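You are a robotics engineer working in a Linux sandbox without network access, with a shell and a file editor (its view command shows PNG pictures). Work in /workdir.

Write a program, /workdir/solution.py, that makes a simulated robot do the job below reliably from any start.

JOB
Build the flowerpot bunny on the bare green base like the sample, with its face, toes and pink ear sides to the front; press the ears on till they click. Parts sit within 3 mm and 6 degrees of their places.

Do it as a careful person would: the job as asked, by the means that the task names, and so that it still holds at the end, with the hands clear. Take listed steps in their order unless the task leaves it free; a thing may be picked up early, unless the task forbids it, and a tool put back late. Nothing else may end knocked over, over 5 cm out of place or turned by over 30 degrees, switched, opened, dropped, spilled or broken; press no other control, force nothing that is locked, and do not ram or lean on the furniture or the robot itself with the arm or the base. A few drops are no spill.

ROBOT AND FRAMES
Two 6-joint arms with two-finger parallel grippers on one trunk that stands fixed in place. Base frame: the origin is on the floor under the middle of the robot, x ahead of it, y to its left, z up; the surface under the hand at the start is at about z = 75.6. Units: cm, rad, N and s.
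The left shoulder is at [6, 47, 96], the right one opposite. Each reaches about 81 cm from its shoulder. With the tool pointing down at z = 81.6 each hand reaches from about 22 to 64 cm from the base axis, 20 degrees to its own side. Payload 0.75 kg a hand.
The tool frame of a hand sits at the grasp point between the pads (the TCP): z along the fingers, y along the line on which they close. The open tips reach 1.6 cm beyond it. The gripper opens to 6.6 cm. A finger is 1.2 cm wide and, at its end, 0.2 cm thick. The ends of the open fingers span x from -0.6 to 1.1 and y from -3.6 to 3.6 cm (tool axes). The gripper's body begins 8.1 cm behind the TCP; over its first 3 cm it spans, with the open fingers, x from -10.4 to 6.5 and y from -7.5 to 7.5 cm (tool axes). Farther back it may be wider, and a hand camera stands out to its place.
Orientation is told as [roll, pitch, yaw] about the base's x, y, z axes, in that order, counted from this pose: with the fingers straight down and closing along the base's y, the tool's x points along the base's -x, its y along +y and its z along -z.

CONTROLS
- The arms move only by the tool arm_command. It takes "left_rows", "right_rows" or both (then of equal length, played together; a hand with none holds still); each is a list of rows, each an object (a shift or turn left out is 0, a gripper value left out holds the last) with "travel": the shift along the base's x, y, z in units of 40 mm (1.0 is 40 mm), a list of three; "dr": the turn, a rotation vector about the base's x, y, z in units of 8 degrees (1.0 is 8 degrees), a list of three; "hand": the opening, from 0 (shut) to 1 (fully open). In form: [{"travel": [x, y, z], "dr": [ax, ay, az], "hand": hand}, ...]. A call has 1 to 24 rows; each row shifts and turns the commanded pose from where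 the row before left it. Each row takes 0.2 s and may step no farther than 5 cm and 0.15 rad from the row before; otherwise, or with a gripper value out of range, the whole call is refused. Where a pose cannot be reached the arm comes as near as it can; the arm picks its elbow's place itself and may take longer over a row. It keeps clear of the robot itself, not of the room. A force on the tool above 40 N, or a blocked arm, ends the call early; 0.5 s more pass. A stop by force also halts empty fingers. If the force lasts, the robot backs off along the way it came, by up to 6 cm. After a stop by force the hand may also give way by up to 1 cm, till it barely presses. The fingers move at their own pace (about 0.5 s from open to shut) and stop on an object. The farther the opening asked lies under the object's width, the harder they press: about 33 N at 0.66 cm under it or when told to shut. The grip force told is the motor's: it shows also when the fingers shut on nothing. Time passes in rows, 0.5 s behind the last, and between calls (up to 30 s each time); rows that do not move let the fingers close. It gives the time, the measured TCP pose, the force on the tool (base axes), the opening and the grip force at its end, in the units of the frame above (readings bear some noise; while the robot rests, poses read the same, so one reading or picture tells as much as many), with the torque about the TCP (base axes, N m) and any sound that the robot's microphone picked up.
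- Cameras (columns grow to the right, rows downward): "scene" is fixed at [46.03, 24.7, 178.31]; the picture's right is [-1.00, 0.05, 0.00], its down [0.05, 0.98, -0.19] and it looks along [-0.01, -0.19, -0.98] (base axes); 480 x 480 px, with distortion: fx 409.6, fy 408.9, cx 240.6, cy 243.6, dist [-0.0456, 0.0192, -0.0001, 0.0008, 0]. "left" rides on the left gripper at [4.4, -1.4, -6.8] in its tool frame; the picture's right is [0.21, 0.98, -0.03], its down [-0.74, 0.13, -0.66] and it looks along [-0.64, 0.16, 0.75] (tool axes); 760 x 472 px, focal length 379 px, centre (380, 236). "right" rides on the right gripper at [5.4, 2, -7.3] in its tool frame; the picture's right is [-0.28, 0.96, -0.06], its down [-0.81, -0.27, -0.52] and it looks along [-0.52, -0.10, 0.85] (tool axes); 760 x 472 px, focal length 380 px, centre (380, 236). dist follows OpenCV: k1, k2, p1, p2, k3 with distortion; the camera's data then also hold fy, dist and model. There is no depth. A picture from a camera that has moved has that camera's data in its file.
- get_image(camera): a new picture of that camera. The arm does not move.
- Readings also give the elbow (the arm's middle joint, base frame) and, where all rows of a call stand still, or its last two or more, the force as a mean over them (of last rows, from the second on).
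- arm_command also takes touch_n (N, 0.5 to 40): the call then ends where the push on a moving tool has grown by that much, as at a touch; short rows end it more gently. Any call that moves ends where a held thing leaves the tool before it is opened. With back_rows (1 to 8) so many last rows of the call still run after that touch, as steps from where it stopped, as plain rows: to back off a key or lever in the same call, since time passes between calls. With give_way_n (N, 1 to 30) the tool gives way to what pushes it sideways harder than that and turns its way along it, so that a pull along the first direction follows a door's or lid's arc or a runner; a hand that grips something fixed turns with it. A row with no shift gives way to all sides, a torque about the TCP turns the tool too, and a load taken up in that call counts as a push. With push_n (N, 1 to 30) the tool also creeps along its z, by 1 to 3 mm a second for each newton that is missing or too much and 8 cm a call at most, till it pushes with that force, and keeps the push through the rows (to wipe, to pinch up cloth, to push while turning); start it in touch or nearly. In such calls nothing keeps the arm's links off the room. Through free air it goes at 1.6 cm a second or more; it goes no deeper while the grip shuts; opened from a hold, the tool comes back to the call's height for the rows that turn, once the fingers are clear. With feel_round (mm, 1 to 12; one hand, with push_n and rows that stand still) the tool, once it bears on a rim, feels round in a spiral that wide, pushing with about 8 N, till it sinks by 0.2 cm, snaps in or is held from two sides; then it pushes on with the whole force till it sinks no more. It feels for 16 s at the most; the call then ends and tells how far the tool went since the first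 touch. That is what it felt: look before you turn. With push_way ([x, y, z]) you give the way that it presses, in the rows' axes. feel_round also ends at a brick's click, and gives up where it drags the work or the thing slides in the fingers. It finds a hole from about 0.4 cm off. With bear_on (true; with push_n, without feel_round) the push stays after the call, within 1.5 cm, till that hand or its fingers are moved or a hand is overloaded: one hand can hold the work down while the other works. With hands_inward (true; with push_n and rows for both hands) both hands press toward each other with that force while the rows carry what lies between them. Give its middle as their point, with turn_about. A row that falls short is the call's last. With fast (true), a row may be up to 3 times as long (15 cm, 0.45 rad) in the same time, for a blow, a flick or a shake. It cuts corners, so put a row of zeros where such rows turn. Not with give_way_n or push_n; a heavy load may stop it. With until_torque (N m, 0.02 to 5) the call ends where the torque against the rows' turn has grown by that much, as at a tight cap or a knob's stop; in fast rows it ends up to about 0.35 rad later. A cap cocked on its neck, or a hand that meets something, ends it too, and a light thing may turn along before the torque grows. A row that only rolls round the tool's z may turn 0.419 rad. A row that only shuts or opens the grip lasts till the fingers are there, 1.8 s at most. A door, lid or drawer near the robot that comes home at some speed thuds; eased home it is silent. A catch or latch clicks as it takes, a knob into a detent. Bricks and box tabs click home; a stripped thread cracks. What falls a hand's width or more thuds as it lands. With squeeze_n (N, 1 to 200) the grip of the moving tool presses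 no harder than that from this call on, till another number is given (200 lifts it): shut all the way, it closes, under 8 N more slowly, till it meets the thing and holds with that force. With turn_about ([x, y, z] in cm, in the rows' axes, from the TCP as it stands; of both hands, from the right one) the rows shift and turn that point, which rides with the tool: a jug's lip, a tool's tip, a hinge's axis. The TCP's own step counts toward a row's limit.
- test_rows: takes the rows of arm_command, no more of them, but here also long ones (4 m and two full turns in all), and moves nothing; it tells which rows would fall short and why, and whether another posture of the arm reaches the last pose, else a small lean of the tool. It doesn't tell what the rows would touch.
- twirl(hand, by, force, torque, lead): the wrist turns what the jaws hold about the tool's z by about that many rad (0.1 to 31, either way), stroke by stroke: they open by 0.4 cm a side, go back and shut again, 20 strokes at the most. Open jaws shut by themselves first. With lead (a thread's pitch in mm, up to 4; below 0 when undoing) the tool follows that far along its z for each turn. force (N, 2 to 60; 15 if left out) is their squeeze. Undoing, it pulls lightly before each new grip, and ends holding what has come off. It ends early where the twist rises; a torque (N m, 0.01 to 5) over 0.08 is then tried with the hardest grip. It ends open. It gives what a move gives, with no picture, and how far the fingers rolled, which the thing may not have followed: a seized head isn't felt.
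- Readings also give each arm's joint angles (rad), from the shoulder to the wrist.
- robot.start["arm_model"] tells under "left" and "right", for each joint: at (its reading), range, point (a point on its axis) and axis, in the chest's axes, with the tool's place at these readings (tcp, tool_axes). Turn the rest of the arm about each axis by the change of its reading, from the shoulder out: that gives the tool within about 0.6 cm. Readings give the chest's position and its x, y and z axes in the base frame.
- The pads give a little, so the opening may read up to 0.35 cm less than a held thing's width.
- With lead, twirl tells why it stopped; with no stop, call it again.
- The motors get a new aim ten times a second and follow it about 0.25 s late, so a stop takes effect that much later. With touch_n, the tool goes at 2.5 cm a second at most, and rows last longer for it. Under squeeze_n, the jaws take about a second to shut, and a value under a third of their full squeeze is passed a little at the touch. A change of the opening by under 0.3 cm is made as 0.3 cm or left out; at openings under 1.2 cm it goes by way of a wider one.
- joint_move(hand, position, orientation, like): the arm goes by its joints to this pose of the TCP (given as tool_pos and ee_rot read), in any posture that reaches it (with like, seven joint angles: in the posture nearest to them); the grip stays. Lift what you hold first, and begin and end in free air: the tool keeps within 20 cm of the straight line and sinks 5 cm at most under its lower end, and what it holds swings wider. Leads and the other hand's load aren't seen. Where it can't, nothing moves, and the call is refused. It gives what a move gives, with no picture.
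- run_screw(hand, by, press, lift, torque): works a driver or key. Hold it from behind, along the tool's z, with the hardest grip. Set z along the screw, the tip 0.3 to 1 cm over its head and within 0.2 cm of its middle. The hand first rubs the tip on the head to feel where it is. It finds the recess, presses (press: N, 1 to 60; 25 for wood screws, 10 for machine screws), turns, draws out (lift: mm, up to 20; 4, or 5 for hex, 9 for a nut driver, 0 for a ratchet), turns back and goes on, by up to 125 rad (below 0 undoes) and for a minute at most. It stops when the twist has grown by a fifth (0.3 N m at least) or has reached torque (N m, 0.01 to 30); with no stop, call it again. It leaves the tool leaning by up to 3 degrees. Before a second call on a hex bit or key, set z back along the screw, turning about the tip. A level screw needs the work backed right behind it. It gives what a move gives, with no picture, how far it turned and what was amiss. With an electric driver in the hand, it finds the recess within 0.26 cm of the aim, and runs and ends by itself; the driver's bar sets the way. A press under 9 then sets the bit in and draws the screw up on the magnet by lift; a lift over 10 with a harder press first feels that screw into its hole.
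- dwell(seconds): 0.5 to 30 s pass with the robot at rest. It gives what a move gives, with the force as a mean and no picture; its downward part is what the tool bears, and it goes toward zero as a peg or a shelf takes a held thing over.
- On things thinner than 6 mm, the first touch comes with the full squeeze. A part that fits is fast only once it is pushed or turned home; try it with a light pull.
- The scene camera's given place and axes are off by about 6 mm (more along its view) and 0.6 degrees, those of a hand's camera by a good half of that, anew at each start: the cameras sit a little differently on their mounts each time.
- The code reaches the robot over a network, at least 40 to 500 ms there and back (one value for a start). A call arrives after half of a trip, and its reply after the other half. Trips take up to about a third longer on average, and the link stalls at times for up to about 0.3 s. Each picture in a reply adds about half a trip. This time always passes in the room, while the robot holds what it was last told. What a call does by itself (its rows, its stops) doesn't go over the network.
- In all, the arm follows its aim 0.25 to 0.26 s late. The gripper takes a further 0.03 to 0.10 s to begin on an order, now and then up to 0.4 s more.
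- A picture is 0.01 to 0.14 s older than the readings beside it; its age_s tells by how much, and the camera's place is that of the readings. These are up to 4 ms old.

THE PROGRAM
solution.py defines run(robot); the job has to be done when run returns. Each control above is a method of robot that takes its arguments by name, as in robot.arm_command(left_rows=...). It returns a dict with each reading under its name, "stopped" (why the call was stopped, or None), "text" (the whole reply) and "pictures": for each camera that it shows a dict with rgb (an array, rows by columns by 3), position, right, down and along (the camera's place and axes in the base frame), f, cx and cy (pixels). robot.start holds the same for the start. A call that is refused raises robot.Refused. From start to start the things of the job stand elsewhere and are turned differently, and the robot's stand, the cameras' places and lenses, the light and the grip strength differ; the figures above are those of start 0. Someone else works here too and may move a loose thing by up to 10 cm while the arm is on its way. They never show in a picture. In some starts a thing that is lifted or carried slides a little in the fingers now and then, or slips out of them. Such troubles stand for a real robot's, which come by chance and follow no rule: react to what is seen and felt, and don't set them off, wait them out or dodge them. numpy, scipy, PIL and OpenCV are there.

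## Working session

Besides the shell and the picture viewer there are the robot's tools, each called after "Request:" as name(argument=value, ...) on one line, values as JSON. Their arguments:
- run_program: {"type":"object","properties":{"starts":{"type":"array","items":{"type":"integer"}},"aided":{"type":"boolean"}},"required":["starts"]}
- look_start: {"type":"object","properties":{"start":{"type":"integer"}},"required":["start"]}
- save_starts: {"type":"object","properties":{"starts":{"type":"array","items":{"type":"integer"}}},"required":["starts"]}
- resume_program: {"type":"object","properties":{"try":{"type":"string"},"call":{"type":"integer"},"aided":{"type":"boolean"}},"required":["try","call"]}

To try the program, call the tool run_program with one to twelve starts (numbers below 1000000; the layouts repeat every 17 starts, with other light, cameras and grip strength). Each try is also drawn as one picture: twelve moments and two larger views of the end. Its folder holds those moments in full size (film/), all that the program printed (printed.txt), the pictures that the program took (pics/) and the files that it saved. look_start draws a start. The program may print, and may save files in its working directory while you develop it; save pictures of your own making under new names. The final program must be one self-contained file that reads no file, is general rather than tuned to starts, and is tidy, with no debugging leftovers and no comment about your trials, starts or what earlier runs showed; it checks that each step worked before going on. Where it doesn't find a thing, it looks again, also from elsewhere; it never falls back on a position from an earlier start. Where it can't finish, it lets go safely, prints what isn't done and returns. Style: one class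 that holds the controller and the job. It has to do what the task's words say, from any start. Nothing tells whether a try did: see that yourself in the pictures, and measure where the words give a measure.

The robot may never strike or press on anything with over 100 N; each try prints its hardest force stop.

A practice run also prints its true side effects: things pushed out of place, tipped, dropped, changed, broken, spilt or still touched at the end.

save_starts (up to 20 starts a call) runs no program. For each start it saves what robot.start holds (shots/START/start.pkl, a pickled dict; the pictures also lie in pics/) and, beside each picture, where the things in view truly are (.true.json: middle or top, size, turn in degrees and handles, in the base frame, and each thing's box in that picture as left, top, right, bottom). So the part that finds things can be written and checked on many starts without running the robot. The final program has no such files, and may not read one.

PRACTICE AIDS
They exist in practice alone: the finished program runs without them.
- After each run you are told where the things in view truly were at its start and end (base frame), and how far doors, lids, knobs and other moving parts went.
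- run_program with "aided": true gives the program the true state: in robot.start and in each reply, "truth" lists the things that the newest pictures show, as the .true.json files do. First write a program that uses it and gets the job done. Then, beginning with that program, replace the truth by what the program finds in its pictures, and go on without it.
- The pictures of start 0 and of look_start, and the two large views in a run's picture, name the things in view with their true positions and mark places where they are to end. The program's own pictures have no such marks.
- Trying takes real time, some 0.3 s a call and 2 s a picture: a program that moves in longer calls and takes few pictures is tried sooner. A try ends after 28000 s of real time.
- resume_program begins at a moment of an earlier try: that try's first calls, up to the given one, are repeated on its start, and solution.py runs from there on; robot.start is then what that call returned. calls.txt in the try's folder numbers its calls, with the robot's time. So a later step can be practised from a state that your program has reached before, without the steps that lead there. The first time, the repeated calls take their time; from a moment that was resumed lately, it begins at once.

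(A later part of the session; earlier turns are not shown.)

```bash
cd /workdir; cat src/r_job.py
```

```text
    # ------------------------------------------------------------ checking the work

    def seated(self, kind):
        return next((part for part in self.things if part.kind == kind and part.seat is not None), None)

    def seat_pose(self, seat):
        """Where a part belongs: an ear on the head as that stands, any other part on the base."""
        kind, place = SEATS[seat]
        head = self.seated("head")
        if kind == "ear" and head:
            return head.pose @ shift((place - SEATS[head.seat][1]) * self.scale)
        return self.things[0].pose @ shift(np.multiply(place, self.scale))

    def twist(self, part):
        return yaw_of(inverse(self.seat_pose(part.seat)) @ part.pose)

    def home(self, part):
        return self.seat_pose(part.seat) @ about(Z, self.twist(part))

    def is_free(self, part):
        """Whether a seated part could be taken off again."""
        return not part.clicked and (part.kind in ("paw", "carrot", "ear") or part is self.group(self.things[0])[-1])

    def on_base(self, seat, doubt=1.0):
        """Centres the parts in their seats; returns the moves of the whole work and of each part within its play."""
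        work = self.group(self.things[0])
        for part in work[1:]:
            self.put(part, self.home(part))
        whole = work, self.seat_pose(seat), doubt * np.array([0.2, 0.2, 0.1, 0.003, 0.003, 0.02])
        return [whole] + [self.sliding(t, 0.03, 0.1 if t.kind in ("head", "ruff") else 0.03, 0.03, 0.01) for t in work[1:]]

    def in_hand(self, arm, doubt):
        return [arm.load], arm.tool @ shift(PINCH), doubt * np.array([0.15, 0.06, 0.15, 0.03, 0.07, 0.03])

    def confirm(self, arm, thing, spread):
        """Sharpens the pose of a thing, which has to be about where it is thought to be."""
        view, before = self.snap(arm), thing.pose
        lines = self.refit(thing, [view], lambda doubt: self.sliding(thing, spread * doubt, 0.05 * doubt, 0.07, 0.01))
        self.show('confirm', lines, thing)  # DEV
        stayed = norm(thing.pose[:3, 3] - before[:3, 3]) < 0.3
        if refuted(lines, thing, 0.2 if stayed and thing.kind == "ear" else 0.3):
            self.put(thing, before)
            raise Setback(f"the {thing.kind} is not where it was")
        self.check_front(thing, [view])

    def check_front(self, thing, views):
        """Makes sure that a thing does not face the other way than it is thought to."""
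        believed, before = self.paint_shown(thing, views), thing.pose
        thing.pose = before @ about(Z, np.pi)
        print('  front', round(believed, 1), round(self.paint_shown(thing, views), 1))  # DEV
        if thing.kind != "paw" and self.paint_shown(thing, views) > believed + 1.4:
            raise Setback(f"the {thing.kind} faces the other way")
        thing.pose = before

    def check_hold(self, arm, *watchers):
        """Finds how a part sits in the fingers, in which it may have slid; returns the views that showed it."""
        views = [self.snap(eye) for eye in (arm, *watchers)]
        if not self.holds(arm):
            raise Setback(f"the {arm.load.kind} has slipped out of the fingers")
        lines = (  # DEV
        self.refit(arm.load, views, lambda doubt: self.in_hand(arm, doubt), SLACK * len(watchers))
        ); self.show('held', lines, arm.load)  # DEV
        return views

    def holds(self, arm):
        return arm.load and arm.width > max(0.3, arm.load.width - 0.8)

    def sits_well(self, part, views):
        lines = self.refit(part, views, lambda doubt: self.sliding(part, 0.1 * doubt, 0.05 * doubt, 0.2 * doubt, 0.02 * doubt))
        miss = step_between(self.home(part), part.pose)
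        print('  sits', part.kind, '%.2f' % support(lines, part), miss[:5].round(2), 'twist %.1f' % np.degrees(self.twist(part)))  # DEV
        return not refuted(lines, part, 0.18) and norm(miss[:3]) < 0.3 and norm(miss[3:]) < 0.1

    def inspect(self, seat, parts):
        """Measures with both cameras how the work stands, and makes sure that some parts sit in their places."""
        views = [self.snap(arm) for arm in self.arms]
        lines = self.fit(views, self.on_base(seat), (12, 5, 3, 3), slack=SLACK)
        self.show('seated', lines, parts[0])  # DEV
        if refuted(lines, self.things[0], 0.2):
            raise Setback("the base is not where it was")
        for part in parts:
            before = part.pose
            well = self.sits_well(part, views)
            self.put(part, before)
            if self.is_free(part) and not well:
                raise Setback(f"the {part.kind} does not sit in its place")

    # ------------------------------------------------------------ handling the parts

    def grasp(self, plan):
        """Shuts a hand on a thing; returns the pose that the thing then has relative to the tool."""
        arm, thing = plan.arm, plan.thing
        whole = thing if thing.seat is None else self.things[0]
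        approach = inverse(thing.pose) @ plan.tool
        top = carry(self.solid(thing)[1], SHAPES[thing.kind].points)[:, 2].max()
        clear = top - carry(plan.tool, PINCH)[2] + 1.2
        self.travel(arm, joints_for(arm, self.above(arm, plan.tool, clear + 2)))
        self.confirm(arm, whole, 0.3)
        self.set_fingers(arm, plan.width + 1.0)
        self.creep(arm, shift(clear * Z) @ thing.pose @ approach, 0.15)
        self.confirm(arm, whole, 0.1)
        self.creep(arm, shift(0.5 * Z) @ thing.pose @ approach)
        self.glide(arm, thing.pose @ approach)
        print('  at', (arm.tool - thing.pose @ approach)[:3, 3].round(2))  # DEV
        self.set_fingers(arm, 0, squeeze_n=40 if thing.kind == "ear" else 20)
        print('  width', arm.width, plan.width)  # DEV
        if abs(arm.width - plan.width) > 0.55:
            self.set_fingers(arm, max(arm.width, plan.width) + 1.0)
            raise Setback(f"the grip on the {thing.kind} missed")
        slip = carry(inverse(arm.tool) @ thing.pose @ approach, PINCH) - PINCH
        return shift(slip * [1, 0, 1]) @ inverse(plan.grip)

    def pick(self, plan):
        arm, thing = plan.arm, plan.thing
        thing.pose, thing.hand, thing.width, arm.load = self.grasp(plan), arm, arm.width, thing
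        self.glide(arm, self.above(arm, arm.tool, 3))
        self.check_hold(arm)

    def release(self, arm):
        if arm.load:
            arm.load.pose, arm.load.hand, arm.load = self.place_of(arm.load), None, None
        self.set_fingers(arm, arm.width + 0.7)
        self.glide(arm, self.above(arm, arm.tool, 4, OPEN))
        self.land(arm)
        self.set_fingers(arm, OPEN)

    def put_down(self, arm, pose):
        thing = arm.load
        self.travel(arm, joints_for(arm, self.above(arm, pose @ inverse(thing.pose), 3)))
        self.check_hold(arm)
        self.creep(arm, shift(0.7 * Z) @ pose @ inverse(thing.pose), 0.2)
        self.glide(arm, shift(-0.2 * Z) @ pose @ inverse(thing.pose), 0.4)
        print('  at', (self.place_of(thing) - pose)[:3, 3].round(2))  # DEV
        self.release(arm)
        thing.pose = pose
        self.confirm(arm, thing, 0.4)

    def watch(self, watcher, marks, other_tools, frontal):
        """Brings a camera to where it will see some marks past the other hand, and checks the base from there."""
        other_q = joints_for(self.other(watcher), np.array(other_tools))
        q = self.viewpoint(watcher, marks, other_q, -frontal * self.things[0].pose[:3, 1])
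        if q is None:
            raise Setback(f"the {watcher.name} camera has no view of the work")
        self.travel(watcher, q)
        self.confirm(watcher, self.things[0], 0.2)

    def insert(self, arm, seat, pose):
        """Sets a held part on its peg or into its hole while the other hand's camera watches."""
        thing, watcher = arm.load, self.other(arm)
        spin = inverse(self.seat_pose(seat)) @ pose
        clear, entry = np.multiply(ENTRIES[thing.kind], self.scale)

        def over(height):
            return shift(height * Z) @ self.seat_pose(seat) @ spin @ inverse(thing.pose)

        def mouth():
            return carry(thing.pose, (clear - entry) * Z)

        def offset():
            return carry(arm.tool, mouth()) - carry(over(0), mouth())

        def sight(doubt):
            before = offset()  # DEV
            views = self.check_hold(arm, watcher)
            lines = self.fit(views, [self.in_hand(arm, doubt), *self.on_base(seat, doubt)], (12, 5, 3, 3), slack=SLACK)
            self.show('sight', lines, thing)  # DEV
            print('  offset', before.round(2), offset().round(2), np.degrees(step_between(over(0), arm.tool)[3:]).round(1))  # DEV
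            for subject in (self.things[0], thing):
                if refuted(lines, subject, 0.2):
                    raise Setback(f"the {subject.kind} is not where it should be")
            return views

        peg = carry(self.seat_pose(seat), clear * Z)
        host = min(self.group(self.things[0]),
                   key=lambda t: depth_outside(SHAPES[t.kind], carry(inverse(t.pose), peg) / self.scale))
        self.watch(watcher, [(peg, host), (peg + 2 * Z, thing)], [over(clear + 1.5), over(0), over(clear + 5)],
                   {"ear": 2.5, "head": 1.5}.get(thing.kind, 0))
        self.travel(arm, joints_for(arm, self.above(arm, over(clear), 3)))
        self.check_hold(arm)
        self.creep(arm, over(clear + 1.5), 0.2)
        self.check_front(thing, sight(1.0))
        clicks = self.clicks
        for radius in np.linspace(0.17, 0.3, 6) - 0.05 * (thing.kind == "ear"):
            self.creep(arm, over(entry + 0.5), 0.15, mouth())
            sight(0.7)
            self.creep(arm, over(entry + 0.3), 0.08, mouth())
            self.wiggle(arm, over(entry - 0.7), 0.8, radius)
            print('  down', (offset() - entry * Z).round(2), self.reply[arm.name + '_contact_force'])  # DEV
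            if offset()[2] < entry - 0.4:
                break
            sight(0.5)  # DEV
            self.glide(arm, shift(0.8 * Z) @ arm.tool)
        else:
            raise Setback(f"the {thing.kind} does not go on")
        if thing.kind == "ear":
            # The head swivels easily, so the ear is turned after it until a light push holds it by friction.
            for force in (1, 3, 4, 6, 9, 12, 15, 18, 21, 24):
                if self.clicks == clicks and offset()[2] > -0.45:
                    if force < 7:
                        sight(0.5)
                    self.press(arm, shift(offset()) @ over(0), mouth(), force)
            self.follow(arm, [arm.q, arm.q])
            thing.clicked = self.clicks > clicks
        else:
            self.wiggle(arm, over(-0.4), offset()[2] + 0.4, 0.08)
        print('  home', offset().round(2), self.reply[arm.name + '_contact_force'])  # DEV
        thing.pose, thing.seat, thing.hand, arm.load = self.seat_pose(seat) @ spin, seat, None, None
        self.release(arm)
        self.inspect(seat, [thing])

    def true_up(self, head):
        """Takes the head where it sits and turns its face to the front."""
        grips, widths, _ = grips_for("head", self.scale)
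        poses = head.pose @ about(Z, [0, np.clip(-self.twist(head), -0.7, 0.7)])
        costs = np.array([self.grip_cost(arm, poses[:, None] @ grips, widths + 1.0, head).sum(0) for arm in self.arms])
        side, grip = np.unravel_index((costs + self.random.uniform(0, 0.2, costs.shape)).argmin(), costs.shape)
        print('PLAN true up', np.degrees(self.twist(head)).round(1), costs[side, grip].round(2))  # DEV
        if costs[side, grip] > 50:
            raise Setback("no hand gets at the head to turn it")
        arm, tool = self.arms[side], head.pose @ grips[grip]
        marks = [(point, head) for point in carry(self.solid(head)[1], MARKS["head"][2])]
        self.watch(self.other(arm), marks, [tool, poses[1] @ grips[grip], shift(8 * Z) @ tool], 2.5)
        self.grasp(Record(arm=arm, thing=head, tool=head.pose @ grips[grip], grip=grips[grip], width=widths[grip]))
        for limit in (0.7, 0.1, 0.1):
            self.inspect(head.seat, [head])
            if abs(self.twist(head)) > 0.015:
                hold = inverse(arm.tool) @ head.pose
                self.glide(arm, head.pose @ about(Z, np.clip(-self.twist(head), -limit, limit)) @ inverse(hold))
                self.put(head, arm.tool @ hold)
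        self.release(arm)
        self.inspect(head.seat, [head])

    # ------------------------------------------------------------ the job

    def first_look(self):
        views = []
        for arm in self.arms:
            self.follow(arm, list(joint_steps(arm, arm.q, REST, 3.5)))
        for arm in self.arms:
            for q in [*SURVEY, REST]:
                self.follow(arm, [*joint_steps(arm, arm.q, q, 3.5), q])
                self.land(arm)
                views.append(self.snap(arm))
        self.take_stock(views)
        self.complete(views)

    def back_off(self):
        for arm in self.arms:
            if self.holds(arm):
                self.glide(arm, self.above(arm, arm.tool, 2))
            elif arm.load or arm.width < OPEN - 0.3 or arm.tool[2, 3] < self.table + 20:
                self.release(arm)

    def look_again(self):
        """Backs the hands off and surveys the table anew with those that are free."""
        self.back_off()
        free, views = [arm for arm in self.arms if not arm.load], []
        for arm in free:
            self.travel(arm, REST)
        for arm in free:
            for q in [*SURVEY + self.random.normal(0, 0.03, SURVEY.shape), REST]:
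                if self.route(arm, q)[0] < 10:
                    self.travel(arm, q)
                    views.append(self.snap(arm))
        self.review(views)

    def last_look(self):
        """Checks the finished bunny from the front."""
        parts = self.group(self.things[0])[1:]
        for arm in self.arms:
            self.watch(arm, [(self.middle_of(part), part) for part in parts], [self.other(arm).tool], 2.5)
        self.inspect(self.seated("ruff").seat, parts)

    def advance(self, seat):
        """Takes a part one leg of its way: into its seat, or to a bare spot for a better grip."""
        kind = SEATS[seat][0]
        loose = [arm.load for arm in self.arms if arm.load] or [t for t in self.things if t.kind == kind and t.seat is None]
        if not loose:
            raise Setback(f"no loose {kind} is in sight")
        if loose[0].kind != kind:
            return self.lay_aside(loose[0].hand)
        plan = min((self.plan(thing, seat) for thing in loose), key=lambda plan: plan.cost)
        thing = plan.thing
        print('PLAN', seat, kind, plan.arm.name, round(plan.cost, 2))  # DEV
        thing.failures += 1
        if not thing.hand:
            if plan.cost > 50:
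                raise Setback(f"no grip gets the {kind} to its seat")
            self.pick(plan)
        final = plan.left == 0
        costs = self.grip_cost(thing.hand, plan.poses @ inverse(thing.pose), thing.width + np.where(final, 0.5, 1.0), thing)
        costs = costs * np.where(final, 2, 1) + plan.left + 20 * final * (thing.failures % 4 == 0)
        if costs.min() > 100:
            self.lay_aside(thing.hand)
        elif final[costs.argmin()]:
            self.insert(thing.hand, seat, plan.poses[costs.argmin()])
        else:
            self.put_down(thing.hand, plan.poses[costs.argmin()])
        thing.failures -= thing.failures % 4 > 0

    def lay_aside(self, arm):
        """Puts what a hand holds on the table, on whichever side is handiest."""
        poses = self.stopovers(arm.load, RESTS[arm.load.kind][:3])
        costs = self.grip_cost(arm, poses @ inverse(arm.load.pose), arm.load.width + 1.0, arm.load)
        if costs.min(initial=np.inf) > 200:
            raise Setback(f"there is no place to put the {arm.load.kind} down")
        self.put_down(arm, poses[costs.argmin()])

    def empty_seats(self):
        return [seat for seat in range(len(SEATS)) if all(t.seat != seat for t in self.things)]

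    def head_askew(self):
        head = self.seated("head")
        return head and abs(self.twist(head)) > (0.2 if self.empty_seats() else 0.045)

    def work(self):
        unsure, setbacks = False, 0
        for _ in range(60):
            self.checkpoint()  # DEV
            try:
                if not self.things:
                    self.first_look()
                elif unsure:
                    self.look_again()
                elif self.head_askew() and not any(arm.load for arm in self.arms):
                    self.true_up(self.seated("head"))
                elif self.empty_seats():
                    self.advance(self.empty_seats()[0])
                else:
                    self.last_look()
                    if not self.head_askew():
                        break
                unsure = False
            except (Setback, self.robot.Refused) as setback:
                print(f"Setback: {setback}")
                unsure, setbacks = True, setbacks + 1
                if setbacks > 4:
                    break
        self.back_off()
        for arm in self.arms:
            self.travel(arm, REST)


def run(robot):
    BunnyBuilder(robot).work()
```

```bash
cd /workdir; cat src/n_seeing.py src/o_survey.py
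```

```text
    # ------------------------------------------------------------ seeing

    def view_of(self, arm, picture):
        reading = joints_for(arm.plain, camera_pose(picture) @ inverse(arm.bracket))
        view = Record(arm=arm, rgb=np.ascontiguousarray(picture["rgb"], np.uint8), focal=picture["f"],
                      centre=np.array([picture["cx"], picture["cy"]]) - 0.5, reading=reading, rims={},
                      stances=[(a, reading if a is arm else a.q - a.error[:6], a.width) for a in self.arms])
        return self.register(view)

    def register(self, view):
        """Works out from the calibration where the camera and the hands stood for a view."""
        view.camera = camera_at(view.arm, view.reading, view.arm.error)
        view.tools = {a.name: tool_at(a, q + a.error[:6]) for a, q, _ in view.stances}
        view.blockers = [b for a, q, width in view.stances for b in arm_blockers(a, q + a.error[:6], width)]
        view.free = free_pixels(view)
        return view

    def snap(self, arm):
        return self.view_of(arm, self.robot.get_image(camera=arm.name)["pictures"][arm.name])

    def place_of(self, thing, view=None):
        """A thing's pose in the room; that of a held thing is kept relative to the tool."""
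        if thing.hand is None:
            return thing.pose
        return (view.tools[thing.hand.name] if view else thing.hand.tool) @ thing.pose

    def solid(self, thing, view=None):
        return SHAPES[thing.kind], self.place_of(thing, view) @ np.diag([self.scale] * 3 + [1])

    def trace(self, view, thing, reach):
        """A thing's outline in a view with the edges found near it, or None where it is out of sight."""
        shape, pose = self.solid(thing, view)
        if (abs(project(view, pose[:3, 3]) - view.centre) > view.centre + 500).any():
            return None
        others = [(*self.solid(other, view), 0.0) for other in self.things if other is not thing]
        line = outline(view, shape, pose, view.blockers + others)
        if len(line.points) < 6:
            return None
        line.offsets, line.worth, line.polarity = edges_near(view, line, reach)
        slope, local = line.slope @ pose[:3, :3] / self.scale, (line.points - pose[:3, 3]) @ pose[:3, :3] / self.scale
        line.by_pose, line.by_scale = np.c_[slope, np.cross(local, slope)], (local * slope).sum(1)
        line.by_camera = -np.c_[line.slope, np.cross(line.points - view.camera[:3, 3], line.slope)]
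        line.thing = thing
        return line

    def fit(self, views, moves, reaches=(8, 3), calibration=None, slack=0.0):
        """Fits things to views. Each move (things, pivot, spreads) lets some things move together.

        With calibration, a square root of the covariance of the arms' errors, these and the
        things' common scale are fitted too. The slack is how far the last view's camera may stand
        from its reading. Returns the outlines with how well each point is met.
        """
        things = list({id(thing): thing for group, _, _ in moves for thing in group}.values())
        ways = [np.hstack([leeway(self.place_of(thing), pivot, spreads) * any(t is thing for t in group)
                           for group, pivot, spreads in moves]) for thing in things]
        own = 6 * len(moves) + 3
        shared = own + (0 if calibration is None else 1 + 2 * ERRORS)
        total = np.zeros(shared + 7 * len(views))
        views = [Record(**vars(view)) for view in views]
        lines = []
        for reach in reaches:
            lines, blocks = [], []
            for index, view in enumerate(views):
                mine = slice(shared + 7 * index, shared + 7 * index + 7)
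                steady = camera_at(view.arm, view.reading, view.arm.error + 1e-5 * np.eye(ERRORS + 1, ERRORS))
                give = slack * (view is views[-1])
                view.camera = shift(give * total[own - 3:own]) @ nudge(steady[-1], total[mine][:6] * VIEW_NOISE[:6])
                for thing, way in zip(things, ways):
                    line = self.trace(view, thing, reach)
                    if line:
                        block = np.zeros((len(line.points), len(total)))
                        block[:, :own] = np.c_[line.by_pose @ way, give * line.by_camera[:, :3]]
                        block[:, mine] = np.c_[line.by_camera, line.polarity[:, 0]] * VIEW_NOISE
                        if calibration is not None:
                            block[:, own] = SIZE_SPREAD * line.by_scale
                            block[:, own + 1:shared] = (line.by_camera @ step_between(steady[-1], steady[:-1]).T / 1e-5
                                                        @ np.split(calibration, 2)[int(view.arm.side < 0)])
                        line.offsets -= block[:, mine][:, 6:] * total[mine][6]
                        line.view = index
                        line.block, line.v = block, view  # DEV
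                        lines.append(line)
                        blocks.append(block)
            if not lines:
                break
            design = np.vstack(blocks)
            offsets, worth = np.vstack([a.offsets for a in lines]), np.vstack([a.worth for a in lines])
            step = np.zeros(len(total))
            if reach > 4:
                some = slice(None, None, 1 + len(design) // 900)
                trials = self.random.normal(size=(40, own)) * np.linspace(0, 1.2, 40)[:, None]
                widths = np.geomspace(np.tile([reach / 2, reach / 4], 20), 0.8, 10)
                step[:own] = settle(design[some, :own], offsets[some], worth[some], total[:own], trials, widths)[0]
            widths = np.geomspace(min(reach / 2, 1.5), 0.7, 5)
            step, match, _ = settle(design, offsets, worth, total, step[None], widths)
            for line, met in zip(lines, np.split(match.max(1), np.cumsum([len(a.points) for a in lines]))):
                line.met = met
            total += step
            for thing, way in zip(things, ways):
                thing.pose = thing.pose @ nudge(np.eye(4), way @ step[:own - 3])
            if calibration is not None:
                self.scale *= 1 + SIZE_SPREAD * step[own]
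                amend(self.arms, calibration @ step[own + 1:shared])
        self.total = total  # DEV
        return lines

    def refit(self, thing, views, move, slack=0.0):
        """Fits a thing near its believed pose, or farther off where that is clearly better; move takes a doubt."""
        before, trials = thing.pose, []
        for doubt, reaches, handicap in SEARCHES:
            self.put(thing, before)
            lines = self.fit(views, [move(doubt)], reaches, slack=slack)
            count = sum(line.rim.sum() for line in lines) + 100
            trials.append((evidence(lines) / count - handicap, thing.pose, lines))
        _, pose, lines = max(trials, key=lambda trial: trial[0])
        self.put(thing, pose)
        return lines

    def paint_shown(self, thing, views):
        """How clearly the views show a thing's front paint where its pose puts it; below 0 where it is missing."""
        if thing.kind not in MARKS:
            return 0
        colour, facing, painted, plain = MARKS[thing.kind]
        contrast, shares = tint(colour) - tint(WHITE), []
        for view, pair in itertools.product(views, zip(painted, plain)):
            pose, eye = self.solid(thing, view)[1], view.camera[:3, 3]
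            points = carry(pose, pair)
            pixels = project(view, points)
            others = [(*self.solid(other, view), 0.1) for other in self.things if other is not thing]
            if (unit(eye - points[0]) @ pose[:3, :3] @ facing > 0.25 and (abs(pixels - view.centre) < view.centre).all()
                    and not hidden(eye, points, view.blockers + others).any()):
                tints = [tint(cv2.getRectSubPix(view.rgb, (1, 1), tuple(at))[0, 0] * view.arm.balance) for at in pixels]
                shares.append((tints[0] - tints[1]) @ contrast / (contrast @ contrast))
        self.total = shares  # DEV
        return np.clip(np.divide(shares, 0.2) - 1, -1, 1).sum()

    def best_views(self, views, point, count):
        """The views that show a point from nearest."""
        def shows(view):
            column, row = project(view, point).astype(int)
            return 15 < column < view.free.shape[1] - 15 and 15 < row < len(view.free) - 15 and view.free[row, column]
        return sorted(filter(shows, views), key=lambda view: norm(view.camera[:3, 3] - point))[:count]

    def middle_of(self, thing):
        points = SHAPES[thing.kind].hulls[0].points if thing.kind in ("base", "sample") else SHAPES[thing.kind].points
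        return carry(self.place_of(thing), (points.min(0) + points.max(0)) / 2 * self.scale)

    def group(self, thing):
        """A thing with the parts that sit on it."""
        riders = {"base": PINCHES, "head": ["ear"]}.get(thing.kind, [])
        return [thing] + sorted((t for t in self.things if t.seat is not None and t.kind in riders), key=lambda t: t.seat)

    def put(self, thing, pose):
        change = pose @ inverse(thing.pose)
        for member in self.group(thing):
            member.pose = frame((change @ member.pose)[:3, :3].T, carry(change, member.pose[:3, 3]))

    def sliding(self, thing, spread, swing, rise=0.03, tilt=0.003):
        swing *= thing.kind != "pot" or abs(thing.pose[2, 2]) < 0.7
        return self.group(thing), shift(self.middle_of(thing)), [spread, spread, rise, tilt, tilt, swing]

    def face(self, thing, views, rise=0.03):
        """Tries the turns about its own axis that leave a thing's outline alike, and keeps the best."""
        count, first, trials = LOOKALIKES[thing.kind], thing.pose, []
        views = self.best_views(views, self.middle_of(thing), len(views))
        for angle in np.arange(count) * 2 * np.pi / count:
            self.put(thing, first @ about(Z, angle))
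            lines = self.fit(views[:8], [self.sliding(thing, 0.1, 0.15, rise)], (4, 3))
            trials.append((evidence(lines) + 4 * self.paint_shown(thing, views), thing.pose, lines))
        _, pose, lines = max(trials, key=lambda trial: trial[0])
        self.put(thing, pose)
        return lines

    def room_at(self, points, ignored=None):
        """How far points lie outside the known things."""
        depths = [depth_outside(SHAPES[t.kind], carry(np.linalg.inv(self.solid(t)[1]), points))
                  for t in self.things if t is not ignored]
        return np.min([*depths, np.full(points.shape[:-1], 99)], 0)

    def likely_poses(self, kind, views, starts, low, high):
        """Shifted copies of the start poses, within an area, whose outlines the views show best."""
        counts = np.ceil(np.subtract(high, low) / TILE).astype(int)
        size = np.subtract(high, low) / counts
        spans = [np.arange(-side / 2, side / 2, CELL) for side in size]
        offsets = grid(*spans, [0])
        found = []
        for index in np.ndindex(*counts):
            tile = np.r_[low + size * index + size / 2, 0]
            near = self.best_views(views, tile + (self.table + 2) * Z, 6)
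            for start in starts if near else []:
                shape, pose = self.solid(Record(kind=kind, pose=shift(tile) @ start, hand=None))
                score = sum(rim_match(view, shape, pose, offsets) for view in near) / (len(near) + 0.5)
                sheet = score.reshape(len(spans[0]), -1)
                peaks = np.flatnonzero(sheet == ndimage.maximum_filter(sheet, 7))
                found += [(score[i], tile + offsets[i], start) for i in peaks]
        tried = []
        for score, place, start in sorted(found, key=lambda entry: -entry[0])[:600]:
            thing = Record(kind=kind, pose=shift(place) @ start, hand=None, seat=None, clicked=False, failures=0)
            thing.score = score  # DEV
            middle = self.middle_of(thing)
            if sum(norm(middle - other) < 1.5 for other in tried) < 2 and self.room_at(middle) > 0.25:
                tried.append(middle)
                yield thing

    def find(self, kind, views, starts, area, wanted=1, rise=0.03):
        """Adds the things of a kind that the views bear out, none of them inside a thing already known."""
        trials = []
        for thing in itertools.islice(self.likely_poses(kind, views, starts, *area), 40):
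            if len(trials) >= 6 and sum(merit > 0.45 for merit, _ in trials) >= 2 * wanted - 1:
                break
            near = self.best_views(views, self.middle_of(thing), 8)
            if len(near) >= 2:
                trials.append((support(self.fit(near, [self.sliding(thing, 0.3, 0.2, rise)], (8, 4))), thing))
        found = []
        for merit, thing in sorted(trials, key=lambda trial: -trial[0]):
            if len(found) < wanted and merit > 0.2 and self.room_at(self.middle_of(thing)) > 0.25:
                lines = self.face(thing, views, rise)
                thing.merit, thing.evidence = support(lines), evidence(lines)
                if thing.merit > 0.25:
                    found.append(thing)
                    self.things.append(thing)
        print('find', kind, ['%.2f/%.2f' % (t.merit, t.score) for t in found], 'others', ['%.2f/%.2f' % (m, t.score) for m, t in trials if self.room_at(self.middle_of(t)) > .25][:6])  # DEV
        return found

    def guesses(self, kind, views, area, height, rests=None):
        """For each way that a kind may lie, the likeliest further thing within an area; the best comes first."""
        found = []
        for rank, starts in enumerate(self.lying(kind, height)[:rests]):
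            if self.find(kind, views, starts, area, rise=0.1):
                found.append((self.things[-1].evidence * (0.9 if rank else 1), self.things.pop()))
        return [thing for _, thing in sorted(found, key=lambda entry: -entry[0])]

    def close_views(self, point, thing=None):
        """Slanting views of a point from several sides, taken with the free hands."""
        views = []
        for arm in self.arms:
            for way in [] if arm.load else about(Z, self.random.uniform(0, 2) + np.arange(3) * 2.1)[:, :3, 0]:
                q = self.viewpoint(arm, [(point, thing)], [self.other(arm).q], 2 * way, 7)
                if q is not None and self.route(arm, q)[0] < 10:
                    self.travel(arm, q)
                    views.append(self.snap(arm))
            if not arm.load:
                self.travel(arm, REST)
        return views

    def seek(self, kind, views, area):
        """A further thing of a kind on the table, whichever way it lies, if a closer look bears it out."""
        tried = []
        for guess in self.guesses(kind, views, area, self.table, 2):
            middle = self.middle_of(guess)
            if all(norm(middle - other) > 2 for other in tried):
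                tried.append(middle)
                self.things.append(guess)
                close = self.close_views(middle, guess) + self.best_views(views, middle, 2)
                self.things.pop()
                for thing in self.guesses(kind, close, (middle[:2] - 2.5, middle[:2] + 2.5), self.table)[:1]:
                    if thing.merit > SURE:
                        return thing
        return None

    def missing(self, kind):
        return sum(k == kind for k, _ in SEATS) - sum(t.kind == kind for t in self.things)

    def complete(self, views):
        """Looks for the parts that are not accounted for: for ears on their holder first, for all on the table."""
        for holder in [t for t in self.things if t.kind == "holder" and self.missing("ear")]:
            corners = carry(self.solid(holder)[1], SHAPES["holder"].points)
            zone, top = (corners.min(0)[:2], corners.max(0)[:2]), corners[:, 2].max()
            close = self.close_views(self.middle_of(holder) + 3 * Z) + views
            self.find("ear", close, self.lying("ear", top)[0], zone, self.missing("ear"), 0.1)
            if self.missing("ear"):
                self.things += [ear for ear in self.guesses("ear", close, zone, top, 3)[:1] if ear.merit > SURE + 0.05]
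        for kind, _ in SEATS:
            if self.missing(kind):
                self.things += filter(None, [self.seek(kind, views, AREA)])

    def review(self, views):
        """Checks every thing against new views, and looks for those that are gone, first near by."""
        lost = []
        for thing in self.things:
            near = self.best_views(views, self.middle_of(thing), 6)
            if thing.hand is None and thing.seat is None and len(near) >= 2:
                before = thing.pose
                lines = self.fit(near, [self.sliding(thing, 0.3, 0.1, 0.1, 0.01)], (8, 4, 3))
                print('  review', thing.kind, '%.2f/%.2f' % (support(lines, thing), thing.merit), step_between(before, thing.pose).round(2))  # DEV
                if refuted(lines, thing, 0.6 * thing.merit):
                    self.put(thing, before)
                    lost.append(thing)
                    if thing.kind == "base":
                        self.recover_place(lost.pop(), views)
                elif thing.kind in MARKS:
                    self.face(thing, views)
        for part in self.group(self.things[0])[:0:-1]:
            near = self.best_views(views, self.middle_of(part), 6)
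            if len(near) >= 2 and self.is_free(part) and not self.sits_well(part, near):
                part.seat = None
                if refuted(self.fit(near, [self.sliding(part, 0.1, 0.1)], (3,)), part, 0.5 * part.merit):
                    lost.append(part)
        self.things = [t for t in self.things if all(t is not thing for thing in lost)]
        for thing in lost:
            if thing.kind != "ear":
                self.recover_place(thing, views)
        self.complete(views)

    def recover_place(self, thing, views):
        """Finds a thing again near the place that it has left; unless it is the base, it is forgotten if that fails."""
        group, centre = self.group(thing), self.middle_of(thing)[:2]
        area = AREA if thing.kind == "base" else (centre - 14, centre + 14)
        self.things = [t for t in self.things if all(t is not member for member in group)]
        if thing.kind in PINCHES:
            found = self.seek(thing.kind, views, area)
        else:
            found = next(iter(self.guesses(thing.kind, views, area, self.table)), None)
        if found or thing.kind == "base":
            self.things = sorted(self.things + group, key=lambda t: t.kind != "base")
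        if found:
            self.put(thing, found.pose)
            thing.merit = support(self.face(thing, views), thing) if len(group) > 1 else found.merit
            print('FOUND', thing.kind, thing.merit.round(2), self.middle_of(thing).round(1), thing.pose[:3, 2].round(2))  # DEV

    def seat_camera(self, arm, views):
        """Finds how a camera sits on its bracket from the fingers, which stay sharp in the mean of its pictures."""
        arm.balance = white_balance(views)
        view = Record(**vars(views[0]))
        view.rgb, view.blockers = np.mean([view.rgb for view in views], 0).astype(np.uint8), []
        jaws = Record(kind="jaws", pose=np.eye(4), hand=arm)
        l = self.fit([view], [([jaws], view.camera, [0.3] * 3 + [0.002] * 3)], (70, 40, 15, 5, 3))
        arm.error[6:12] = step_between(arm.bracket, inverse(jaws.pose) @ nudge(arm.bracket, arm.error[6:12]))
        print('jaws', round(support(l), 2), arm.error[6:12].round(3))  # DEV

    def take_stock(self, views):
        """Calibrates the arms on the survey's views and finds the things in them."""
        self.things, self.scale = [], 1.0
        for arm in self.arms:
            self.seat_camera(arm, [view for view in views if view.arm is arm])
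        self.table, self.tabletop, self.doubt = calibrate(self.arms, [self.register(view) for view in views], self.table)
        self.scale = 1.02
        for view in views:
            self.register(view)
        for kinds, rise in ((["base"], 0.3), (["sample", "holder", "head", "pot", "ruff", "carrot", "paw"], 0.1)):
            for kind in kinds:
                self.find(kind, views, self.lying(kind, self.table)[0], AREA, 1 + (kind == "paw"), rise)
            if not self.things:
                raise Setback("the bare base is not in sight")
            self.level(views)
        self.things = [t for t in self.things if t.merit > SURE or t.kind not in PINCHES]
        self.bare = self.bare_spots(views)

    def bare_spots(self, views):
        """Spots between the things where the table shows nothing else, as (x, y, distance from all that is odd)."""
        spans = [np.arange(a, b, 0.5) for a, b in zip(*AREA)]
        cells = grid(*spans, [self.table])
        tints = []
        for view in views:
            seen = np.where(view.free[..., None], tint(cv2.blur(view.rgb, (5, 5)) * view.arm.balance), np.nan)
            tints.append(cv2.remap(seen, np.float32(project(view, cells)).reshape(len(spans[0]), -1, 2), None,
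                                   cv2.INTER_NEAREST, borderValue=[np.nan] * 3).reshape(-1, 3))
        tints = np.ma.median(np.ma.masked_invalid(tints), 0).filled(9)
        corners = np.vstack([self.tabletop, *[carry(self.solid(t)[1], SHAPES[t.kind].points)[:, :2] for t in self.things]])
        inset = -(np.c_[cells[:, :2], np.ones(len(cells))] @ ConvexHull(corners).equations.T).max(1)
        open_table = self.room_at(cells) > 2.5
        odd = open_table & (norm(tints - np.median(tints[open_table & (inset > 0)], 0)) > 0.17)
        clear = np.minimum(0.5 * ndimage.distance_transform_edt(~odd.reshape(len(spans[0]), -1)).ravel(), inset + 1)
        self.chart = tints.reshape(len(spans[0]), -1, 3), clear.reshape(len(spans[0]), -1)  # DEV
        return np.c_[cells[:, :2], clear][clear > 4.5]

    def lying(self, kind, height):
        """For each way that a kind may lie, its poses over the origin."""
        return [shift(height * Z) @ about(Z, np.radians(range(0, 360, 15) if rank else YAWS[kind]))
                @ resting(kind, rest, self.scale) for rank, rest in enumerate(RESTS[kind])]

    def level(self, views):
        """Refines calibration, scale and table height with all things resting on one level table."""
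        for reaches in ((4, 4, 3), (3, 2)):
            for thing in self.things:
                thing.pose[2, 3] = self.lying(thing.kind, self.table)[0][0, 2, 3]
            moves = [self.sliding(t, 0.2, 0.05, *((0.05, 0.01) if t.kind == "carrot" else (0, 0))) for t in self.things]
            self.fit(views, moves + [(self.things, np.eye(4), 0.3 * np.eye(6)[2])], reaches, self.doubt)
            self.table = self.things[0].pose[2, 3]
        for view in views:
            self.register(view)
```

```bash
cd /workdir; cat src/p_planning.py; cat dev/wrap.py dev/mk.py dev/replay.py dev/see.py
```

```text
    # ------------------------------------------------------------ planning

    def other(self, arm):
        return self.arms[arm is self.arms[0]]

    def cramp(self, poses, balls, ignored):
        """The cost of balls that ride on each of some poses coming close to the table or to the things on it."""
        centres = carry(poses, balls[:, :3])
        gaps = np.minimum(centres[..., 2] - self.table, centres[..., 0] - TRUNK_FRONT)
        for thing in self.things:
            if thing.hand is None and thing is not ignored:
                shape = SHAPES[thing.kind]
                local = carry(inverse(thing.pose), centres) / self.scale
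                near = (np.maximum(shape.points.min(0) - local, local - shape.points.max(0)).max(-1)
                        < balls[:, 3] + balls[:, 4])
                gaps[near] = np.minimum(gaps[near], self.scale * depth_outside(shape, local[near]))
        risky = np.maximum(self.table + CLUTTER - centres[..., 2], centres[..., 0] - AREA[1][0]) + balls[:, 3]
        return crowding(gaps - balls[:, 3], balls[:, 4]) + 0.15 * (risky * (balls[:, 4] >= 1.5)).max(-1, initial=0)

    def clash(self, arm, q, other_q):
        """The cost of an arm's postures coming close to the other arm."""
        def spine(owner, angles):
            elbow, tool = links(owner, angles)
            return np.concatenate([carry(tool, HAND_SPINE), carry(elbow, np.outer([8, 16, 24], Z))], -2)
        gaps = norm(spine(arm, q)[..., None, :] - spine(self.other(arm), other_q)).min(-1)
        return crowding(gaps - 9, 4.0)

    def grip_cost(self, arm, tools, widths, thing):
        """The cost of holding a thing at each of some tool poses, with the fingers opened to some widths."""
        upright, level = -tools[..., 2, 2], abs(tools[..., 2, 1])
        cost = np.where((upright > 0.1) & (level < 0.2), 0.6 * (1 - upright) + 3 * level, np.inf)
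        able = np.isfinite(cost)
        cost[able] += strain(joints_for(arm, tools[able]))
        for width in np.unique(widths):
            able = np.isfinite(cost) & (widths == width)
            cost[able] += self.cramp(tools[able], hand_balls(arm, min(width, OPEN)), thing)
            cost[able] += 0.3 * strain(joints_for(arm, shift(5 * Z) @ tools[able]))
        return cost

    def seat_poses(self, seat):
        """The poses that a thing may have in its seat."""
        kind = SEATS[seat][0]
        return self.seat_pose(seat) @ about(Z, np.radians(range(0, 360, 15 if kind in ROUND_KINDS else 360)))

    def stopovers(self, thing, rests):
        """Poses on bare spots of the table where a thing can be put down for a new grip."""
        room = self.room_at(np.c_[self.bare[:, :2], np.full(len(self.bare), self.table + 0.7)], thing)
        spots = []
        for index in np.argsort(-np.minimum(room, 7) - 0.1 * self.bare[:, 2]):
            if room[index] > 4 and all(norm(self.bare[index, :2] - spot) > 7 for spot in spots):
                spots.append(self.bare[index, :2])
        rests = [resting(thing.kind, rest, self.scale) for rest in rests]
        places = shift(np.c_[np.reshape(spots[:12], (-1, 2)), np.full(len(spots[:12]), self.table)])
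        return (places[:, None, None] @ about(Z, np.radians(range(0, 360, 15)))[:, None] @ rests).reshape(-1, 4, 4)

    def plan(self, thing, seat):
        """The cheapest first grip on a thing's way to its seat, and what remains to pay from each later pose."""
        grips, widths, drawbacks = grips_for(thing.kind, self.scale)
        drawbacks = drawbacks + self.random.uniform(0, 0.3 * thing.failures, len(grips))
        goals = self.seat_poses(seat)
        poses = np.vstack([goals, self.stopovers(thing, RESTS[thing.kind][:1])])
        final = (np.arange(len(poses)) < len(goals))[:, None]
        costs = np.array([self.grip_cost(arm, poses[:, None] @ grips, widths + np.where(final, 0.5, 1.0), thing)
                          for arm in self.arms])
        costs = (costs + drawbacks) * np.where(final, 2, 1)
        left = np.where(final[:, 0], 0, np.inf)
        for _ in range(4):
            onward = (costs + left[:, None]).min(1, keepdims=True)
            left = np.minimum(left, (costs + onward).min((0, 2)) + REGRIP)
        # A hand that stands a little aside or askew pushes a slim thing into line as it shuts.
        aside, askew = grid([0, -0.3, 0.3], [0, -0.25, 0.25, -0.5, 0.5] if thing.kind in ("carrot", "ear") else [0]).T
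        pinches = self.place_of(thing) @ grips @ shift(PINCH + np.outer(aside, Y))[:, None]
        tools = nudge(pinches, np.outer(askew, np.eye(6)[5])[:, None]) @ shift(-PINCH)
        total = [self.grip_cost(arm, tools, widths + 1.0, thing) for arm in self.arms] + onward + drawbacks
        total += (2 * abs(aside) + 8 * abs(askew))[:, None]
        side, tweak, grip = np.unravel_index(total.argmin(), total.shape)
        return Record(thing=thing, arm=self.arms[side], tool=tools[tweak, grip], grip=grips[grip], width=widths[grip],
                      cost=total.min(), poses=poses, left=left)

    def viewpoint(self, arm, marks, other_q, front, gap=2.5):
        """Joint angles from which a camera sees some marks (point, thing) well, and from another side than its mate.

        The other arm will take the postures other_q. The longer the vector front, the more a look along it is liked.
        """
        count, target = 3000, np.mean([point for point, _ in marks], 0)
        swing, dip, roll, distance, right, down = self.random.uniform(
            [-np.pi, 0.3, -np.pi, 14, -0.45, -0.3], [np.pi, 1.12, np.pi, 34, 0.45, 0.15], (count, 6)).T
        cameras = (shift(target) @ about(Z, swing) @ about(Y, np.pi - dip) @ shift(-np.outer(distance, Z))
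                   @ about(Z, roll) @ turn(np.c_[down, -right, 0 * down]))
        tools = cameras @ inverse(nudge(arm.bracket, arm.error[6:12]))
        q = joints_for(arm, tools)
        mate = self.other(arm)
        sights = np.broadcast_arrays(cameras[:, :3, 3] - target, (tool_at(mate, other_q[0]) @ mate.bracket)[:3, 3] - target)
        known = sum((np.eye(3) - unit(s)[:, None] * unit(s)[..., None]) / np.maximum(norm(s), 15)[:, None, None] ** 2
                    for s in sights) + np.diag([1e-5, 1e-5, 1.5e-3])
        cost = np.sqrt(np.linalg.inv(known).trace(axis1=1, axis2=2)) / 15 + 0.2 * strain(q) + 0.05 * norm(q - arm.q)
        cost -= np.maximum(unit(sights[0]) @ front, -0.7 * unit(sights[0]) @ front)
        best = np.argsort(cost)[:250]
        cost = cost[best] + self.cramp(tools[best], self.travel_balls(arm, gap), None)
        cost += np.max([self.clash(arm, q[best], angles) for angles in other_q], 0)
        rival, stage = arm_blockers(mate, other_q[0], mate.width), Record(tools={mate.name: tool_at(mate, other_q[0])})
        least, choice = 50, None
        for price, index in sorted(zip(cost, best)):
            if price < least:
                for point, owner in marks:
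                    blockers = [(*self.solid(t, stage), 0.1) for t in self.things if t is not owner]
                    blockers += rival + arm_blockers(arm, q[index], arm.width)[:2]
                    price += 3 * hidden(cameras[index, :3, 3], point + CLOUD, blockers).mean() / len(marks)
                least, choice = min((least, choice), (price, index), key=lambda pair: pair[0])
        if choice is None:
            return None
        print('  viewpoint %.2f dist %.0f dip %.0f front %.2f' % (least, distance[choice], np.degrees(dip[choice]), unit(sights[0][choice]) @ unit(front)))  # DEV
        return q[choice]

    def travel_balls(self, arm, gap, width=None):
        """The balls of a hand and of what it holds, each wishing for a wide gap."""
        balls = hand_balls(arm, width or arm.width)
        if arm.load:
            points = np.vstack([hull.points[::1 + len(hull.points) // 30] for hull in SHAPES[arm.load.kind].hulls])
            balls = np.vstack([balls, np.c_[carry(arm.load.pose, points * self.scale), np.zeros((len(points), 2))]])
        return np.c_[balls[:, :4], np.full(len(balls), gap)]

    def above(self, arm, tool, least, width=None):
        """A tool pose raised, by some least height, till the hand and its load are in the open."""
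        heights = least + np.arange(0, 10, 0.5)
        tools = shift(np.outer(heights, Z)) @ tool
        cost = self.cramp(tools, self.travel_balls(arm, 1.6, width), None) + 0.05 * heights
        return tools[np.argmin(cost + np.minimum(0.1 * strain(joints_for(arm, tools)), 1e3))]

    def route(self, arm, goal):
        """The cheapest of some ways through joint space, as its cost and its corners."""
        lift, balls = np.array([0, -1, 0.3, 0, 0.3, 0]), self.travel_balls(arm, 2.5)
        ways = [[]] + [[arm.q + h * lift, goal + h * lift] for h in (0.08, 0.16, 0.26, 0.38, 0.5)]
        ways += [[arm.q + h * lift, (arm.q + goal + REST) / 3 + 0.3 * lift + self.random.normal(0, 0.2, 6), goal + h * lift]
                 for h in np.linspace(0, 0.4, 12)]
        priced = []
        for way in ways:
            corners = np.array([arm.q, *way, goal])
            q = np.vstack([joint_steps(arm, a, b, 1.5) for a, b in zip(corners, corners[1:])])
            tight = self.cramp(tool_at(arm, q), balls, None) + self.clash(arm, q, self.other(arm).q)
            priced.append((0.04 * len(q) + tight.sum() + 100 * np.isinf(strain(corners[2:-2])).sum(), corners))
            if tight.sum() < 0.2:
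                break
        return min(priced, key=lambda pair: pair[0])

    def travel(self, arm, goal):
        """Takes an arm to some joint angles, clear of all that is known; the other arm makes way if it must."""
        cost, corners = self.route(arm, goal)
        if cost > 30 and norm(self.other(arm).q - REST) > 0.2 and goal is not REST:
            self.travel(self.other(arm), REST)
            cost, corners = self.route(arm, goal)
        print('  travel', arm.name, 'cost %.1f' % cost, len(corners), goal.round(2))  # DEV
        if cost > 100:
            raise Setback(f"the {arm.name} arm has no free way")
        self.follow(arm, [*np.vstack([joint_steps(arm, a, b, 2.5) for a, b in zip(corners, corners[1:])]), goal])
        self.land(arm)


# ---- dev wrapper
import pickle as _pk, time as _tm, traceback as _tb
np.set_printoptions(suppress=True, linewidth=200, legacy='1.25')
class _Log:
    def __init__(s,r): s._r=r; s.start=r.start; s.Refused=r.Refused; s.log=[('start',{},r.start)]; s.base=0
    def __getattr__(s,n):
        def f(**kw):
            r=getattr(s._r,n)(**kw); c={k:v for k,v in r.items() if k!='pictures'}
            c['pictures']={k:{a:b for a,b in p.items() if a!='rgb'} for k,p in (r.get('pictures') or {}).items()}
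            s.log.append((n,kw,c))
            for k,v in r.items():
                if 'sound' in k or 'hear' in k: print('  SOUND',k,v)
            return r
        return f
_fits=[]
def _n(b): return b.robot.base+len(b.robot.log)-1
def _state(b): return _pk.dumps({k:v for k,v in vars(b).items() if k not in('robot','chart','reply','views','total')})
_fit=BunnyBuilder.fit; _snap=BunnyBuilder.snap
def _snap2(b,arm):
    v=_snap(b,arm); v.call=len(b.robot.log)-1; return v
def _fit2(b,views,moves,*a,**k):
    b._before={id(t):t.pose for g,_,_ in moves for t in g}; _fit2.last=(views,moves,a); return _fit(b,views,moves,*a,**k)
def _show(b,tag,lines,thing):
    views,moves,a=_fit2.last; d=step_between(b._before[id(thing)],thing.pose)
    print(' ',_n(b),tag,thing.kind,'support',[round(support(lines,thing,i),2) for i in range(len(views))],'all %.2f'%support(lines),'moved',d[:3].round(2),np.degrees(d[3:]).round(1))
    st={k:v for k,v in vars(b).items() if k not in('robot','chart','reply','views','total','bare')}
    _fits.append((_n(b),tag,_pk.dumps((st,thing,[Record(call=v.call,arm=v.arm,stances=v.stances) for v in views],moves,a,[(t,b._before[id(t)]) for g,_,_ in moves for t in g]))))
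def _checkpoint(b):
    print('CHECKPOINT',_n(b),'t',b.reply.get('time')); open('ck_%d.pkl'%_n(b),'wb').write(_state(b))
BunnyBuilder.fit=_fit2; BunnyBuilder.show=_show; BunnyBuilder.checkpoint=_checkpoint; BunnyBuilder.snap=_snap2
def run(robot):
    r=_Log(robot); t=_tm.time()
    try:
        if _RESUME:
            import base64,zlib
            b=object.__new__(BunnyBuilder); vars(b).update(_pk.loads(zlib.decompress(base64.b64decode(_RESUME[1])))); b.robot=r; r.base=_RESUME[0]; b.reply=r.start
        else: b=BunnyBuilder(r)
        b.work()
    except (Exception,SystemExit): print(_tb.format_exc()[-700:])
    finally: _pk.dump(r.log,open('log.pkl','wb')); _pk.dump(_fits,open('fits.pkl','wb')); print('wall %.0f cpu %.0f'%(_tm.time()-t,_tm.process_time()))
_out=open('out.txt','w'); _print=print
def print(*a):
    _print(*a,file=_out,flush=True)
    if str(a[0])[:1] not in ' ' and not str(a[0]).startswith(('find','CHECK','PLAN','jaws','cal')): _print(*a)
# python3 dev/mk.py [run start call] : builds the logging version into solution.py
import sys,glob,base64,zlib,os
s=''.join(open(f).read() for f in sorted(glob.glob('/workdir/src/*.py')))+open('/workdir/dev/wrap.py').read()
r=None
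if len(sys.argv)>3:
    n,st,c=map(int,sys.argv[1:4]); r=(c,base64.b64encode(zlib.compress(open(glob.glob('/workdir/runs/%03d_start%d'%(n,st)+'/ck_%d.pkl'%c)[0],'rb').read())).decode())
s+='_RESUME=%r\n'%(r,)
if os.environ.get('EXTRA'): s+=open(os.environ['EXTRA']).read()
compile(s,'s','exec'); open('/workdir/solution.py','w').write(s)
_LC={}
def fits(n,s): return pickle.load(open(glob.glob('/workdir/runs/%03d_start%d/fits.pkl'%(n,s))[0],'rb'))
def pic_of(n,s,call):
    if (n,s) not in _LC:
        d=glob.glob('/workdir/runs/%03d_start%s'%(n,s))[0]; L=load2(n,s,False)
        fs=sorted([f for f in glob.glob(d+'/pics/*.png') if not os.path.basename(f).startswith('000_')],key=lambda f:int(os.path.basename(f).split('_')[0]))
        I=[i for i,x in enumerate(L) if i and x[2]['pictures']]; _LC[n,s]=L,dict(zip(I[::-1],fs[::-1]))
    L,F=_LC[n,s]; p=dict(list(L[call][2]['pictures'].values())[0]); p['rgb']=cv2.imread(F[call])[...,::-1]; return p,L[call][2].get('truth')
def restore(n,s,entry,before=True):
    st,thing,vs,moves,a,bef=pickle.loads(entry[2]); b=object.__new__(BunnyBuilder); vars(b).update(st); V=[]
    for w in vs:
        p,tr=pic_of(n,s,w.call); v=b.view_of(w.arm,p); v.stances=w.stances; v.truth=tr; V.append(b.register(v))
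    if before:
        for t,p in bef: t.pose=p
    return b,thing,V,moves,a
def draw(b,thing,V,L,r=4.5,n=300,label='',dots=True):
    for l in L: l.good=l.met>.3
    o=[]
    for i,v in enumerate(V):
        c=b.middle_of(thing); im=overlay(v,[l for l in L if l.view==i and dots],c,r,n)
        up=np.diff(project(v,np.array([c,c+Z])),axis=0)[0]; k=int(np.round(np.arctan2(up[0],up[1])/(np.pi/2)))
        o.append(cv2.putText(np.ascontiguousarray(np.rot90(im,-k)),label+' %.2f'%support(L,thing,i),(3,13),0,.45,(255,255,0),1,cv2.LINE_AA))
    return o
if __name__=='__main__' and sys.argv[0].endswith('see.py'):
    ims=[]
    for n,s,calls in eval(sys.argv[1]):
        for e in fits(n,s):
            if e[0] in calls:
                b,t,V,moves,a=restore(n,s,e); L=b.fit(V,moves,*a,slack=.12*(len(V)==2)); ims+=draw(b,t,V,L,float(os.environ.get('R',4.5)),int(os.environ.get('N',300)),'%d:%d'%(s,e[0]),not os.environ.get('RAW'))
    mont(ims,int(os.environ.get('C',4)))

def ck(n,s,c=None):
    d='/workdir/runs/%03d_start%d/'%(n,s); c=c if c is not None else max(int(f.split('_')[-1][:-4]) for f in glob.glob(d+'ck_*'))
    b=object.__new__(BunnyBuilder); vars(b).update(pickle.load(open(d+'ck_%d.pkl'%c,'rb'))); return b
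def survey_of(n,s,a=0,z=None,c=None):
    L=load2(n,s,False); C=sorted(int(f.split('_')[-1][:-4]) for f in glob.glob('/workdir/runs/%03d_start%d/ck_*'%(n,s))); z=z or C[1]
    b=ck(n,s,z if c is None else c); b.clicks=0; V=[]; b.take_in(L[0][2])
    for i in range(1,z+1-C[0]):
        if L[i][0]!='get_image': b.take_in(L[i][2])
        elif i>a-C[0]:
            p,tr=pic_of(n,s,i); v=b.view_of(b.arms[L[i][1]['camera']=='right'],p); v.truth=tr; V.append(v)
    return b,V
def looks(b,V,p,L=(),r=5,n=250,k=6):
    return [overlay(v,[l for l in L if l.view==i],p,r,n) for i,v in enumerate(b.best_views(V,np.array(p),k))]
exec(open('/workdir/dev/env.py').read()); exec(open('/workdir/dev/replay.py').read())
```

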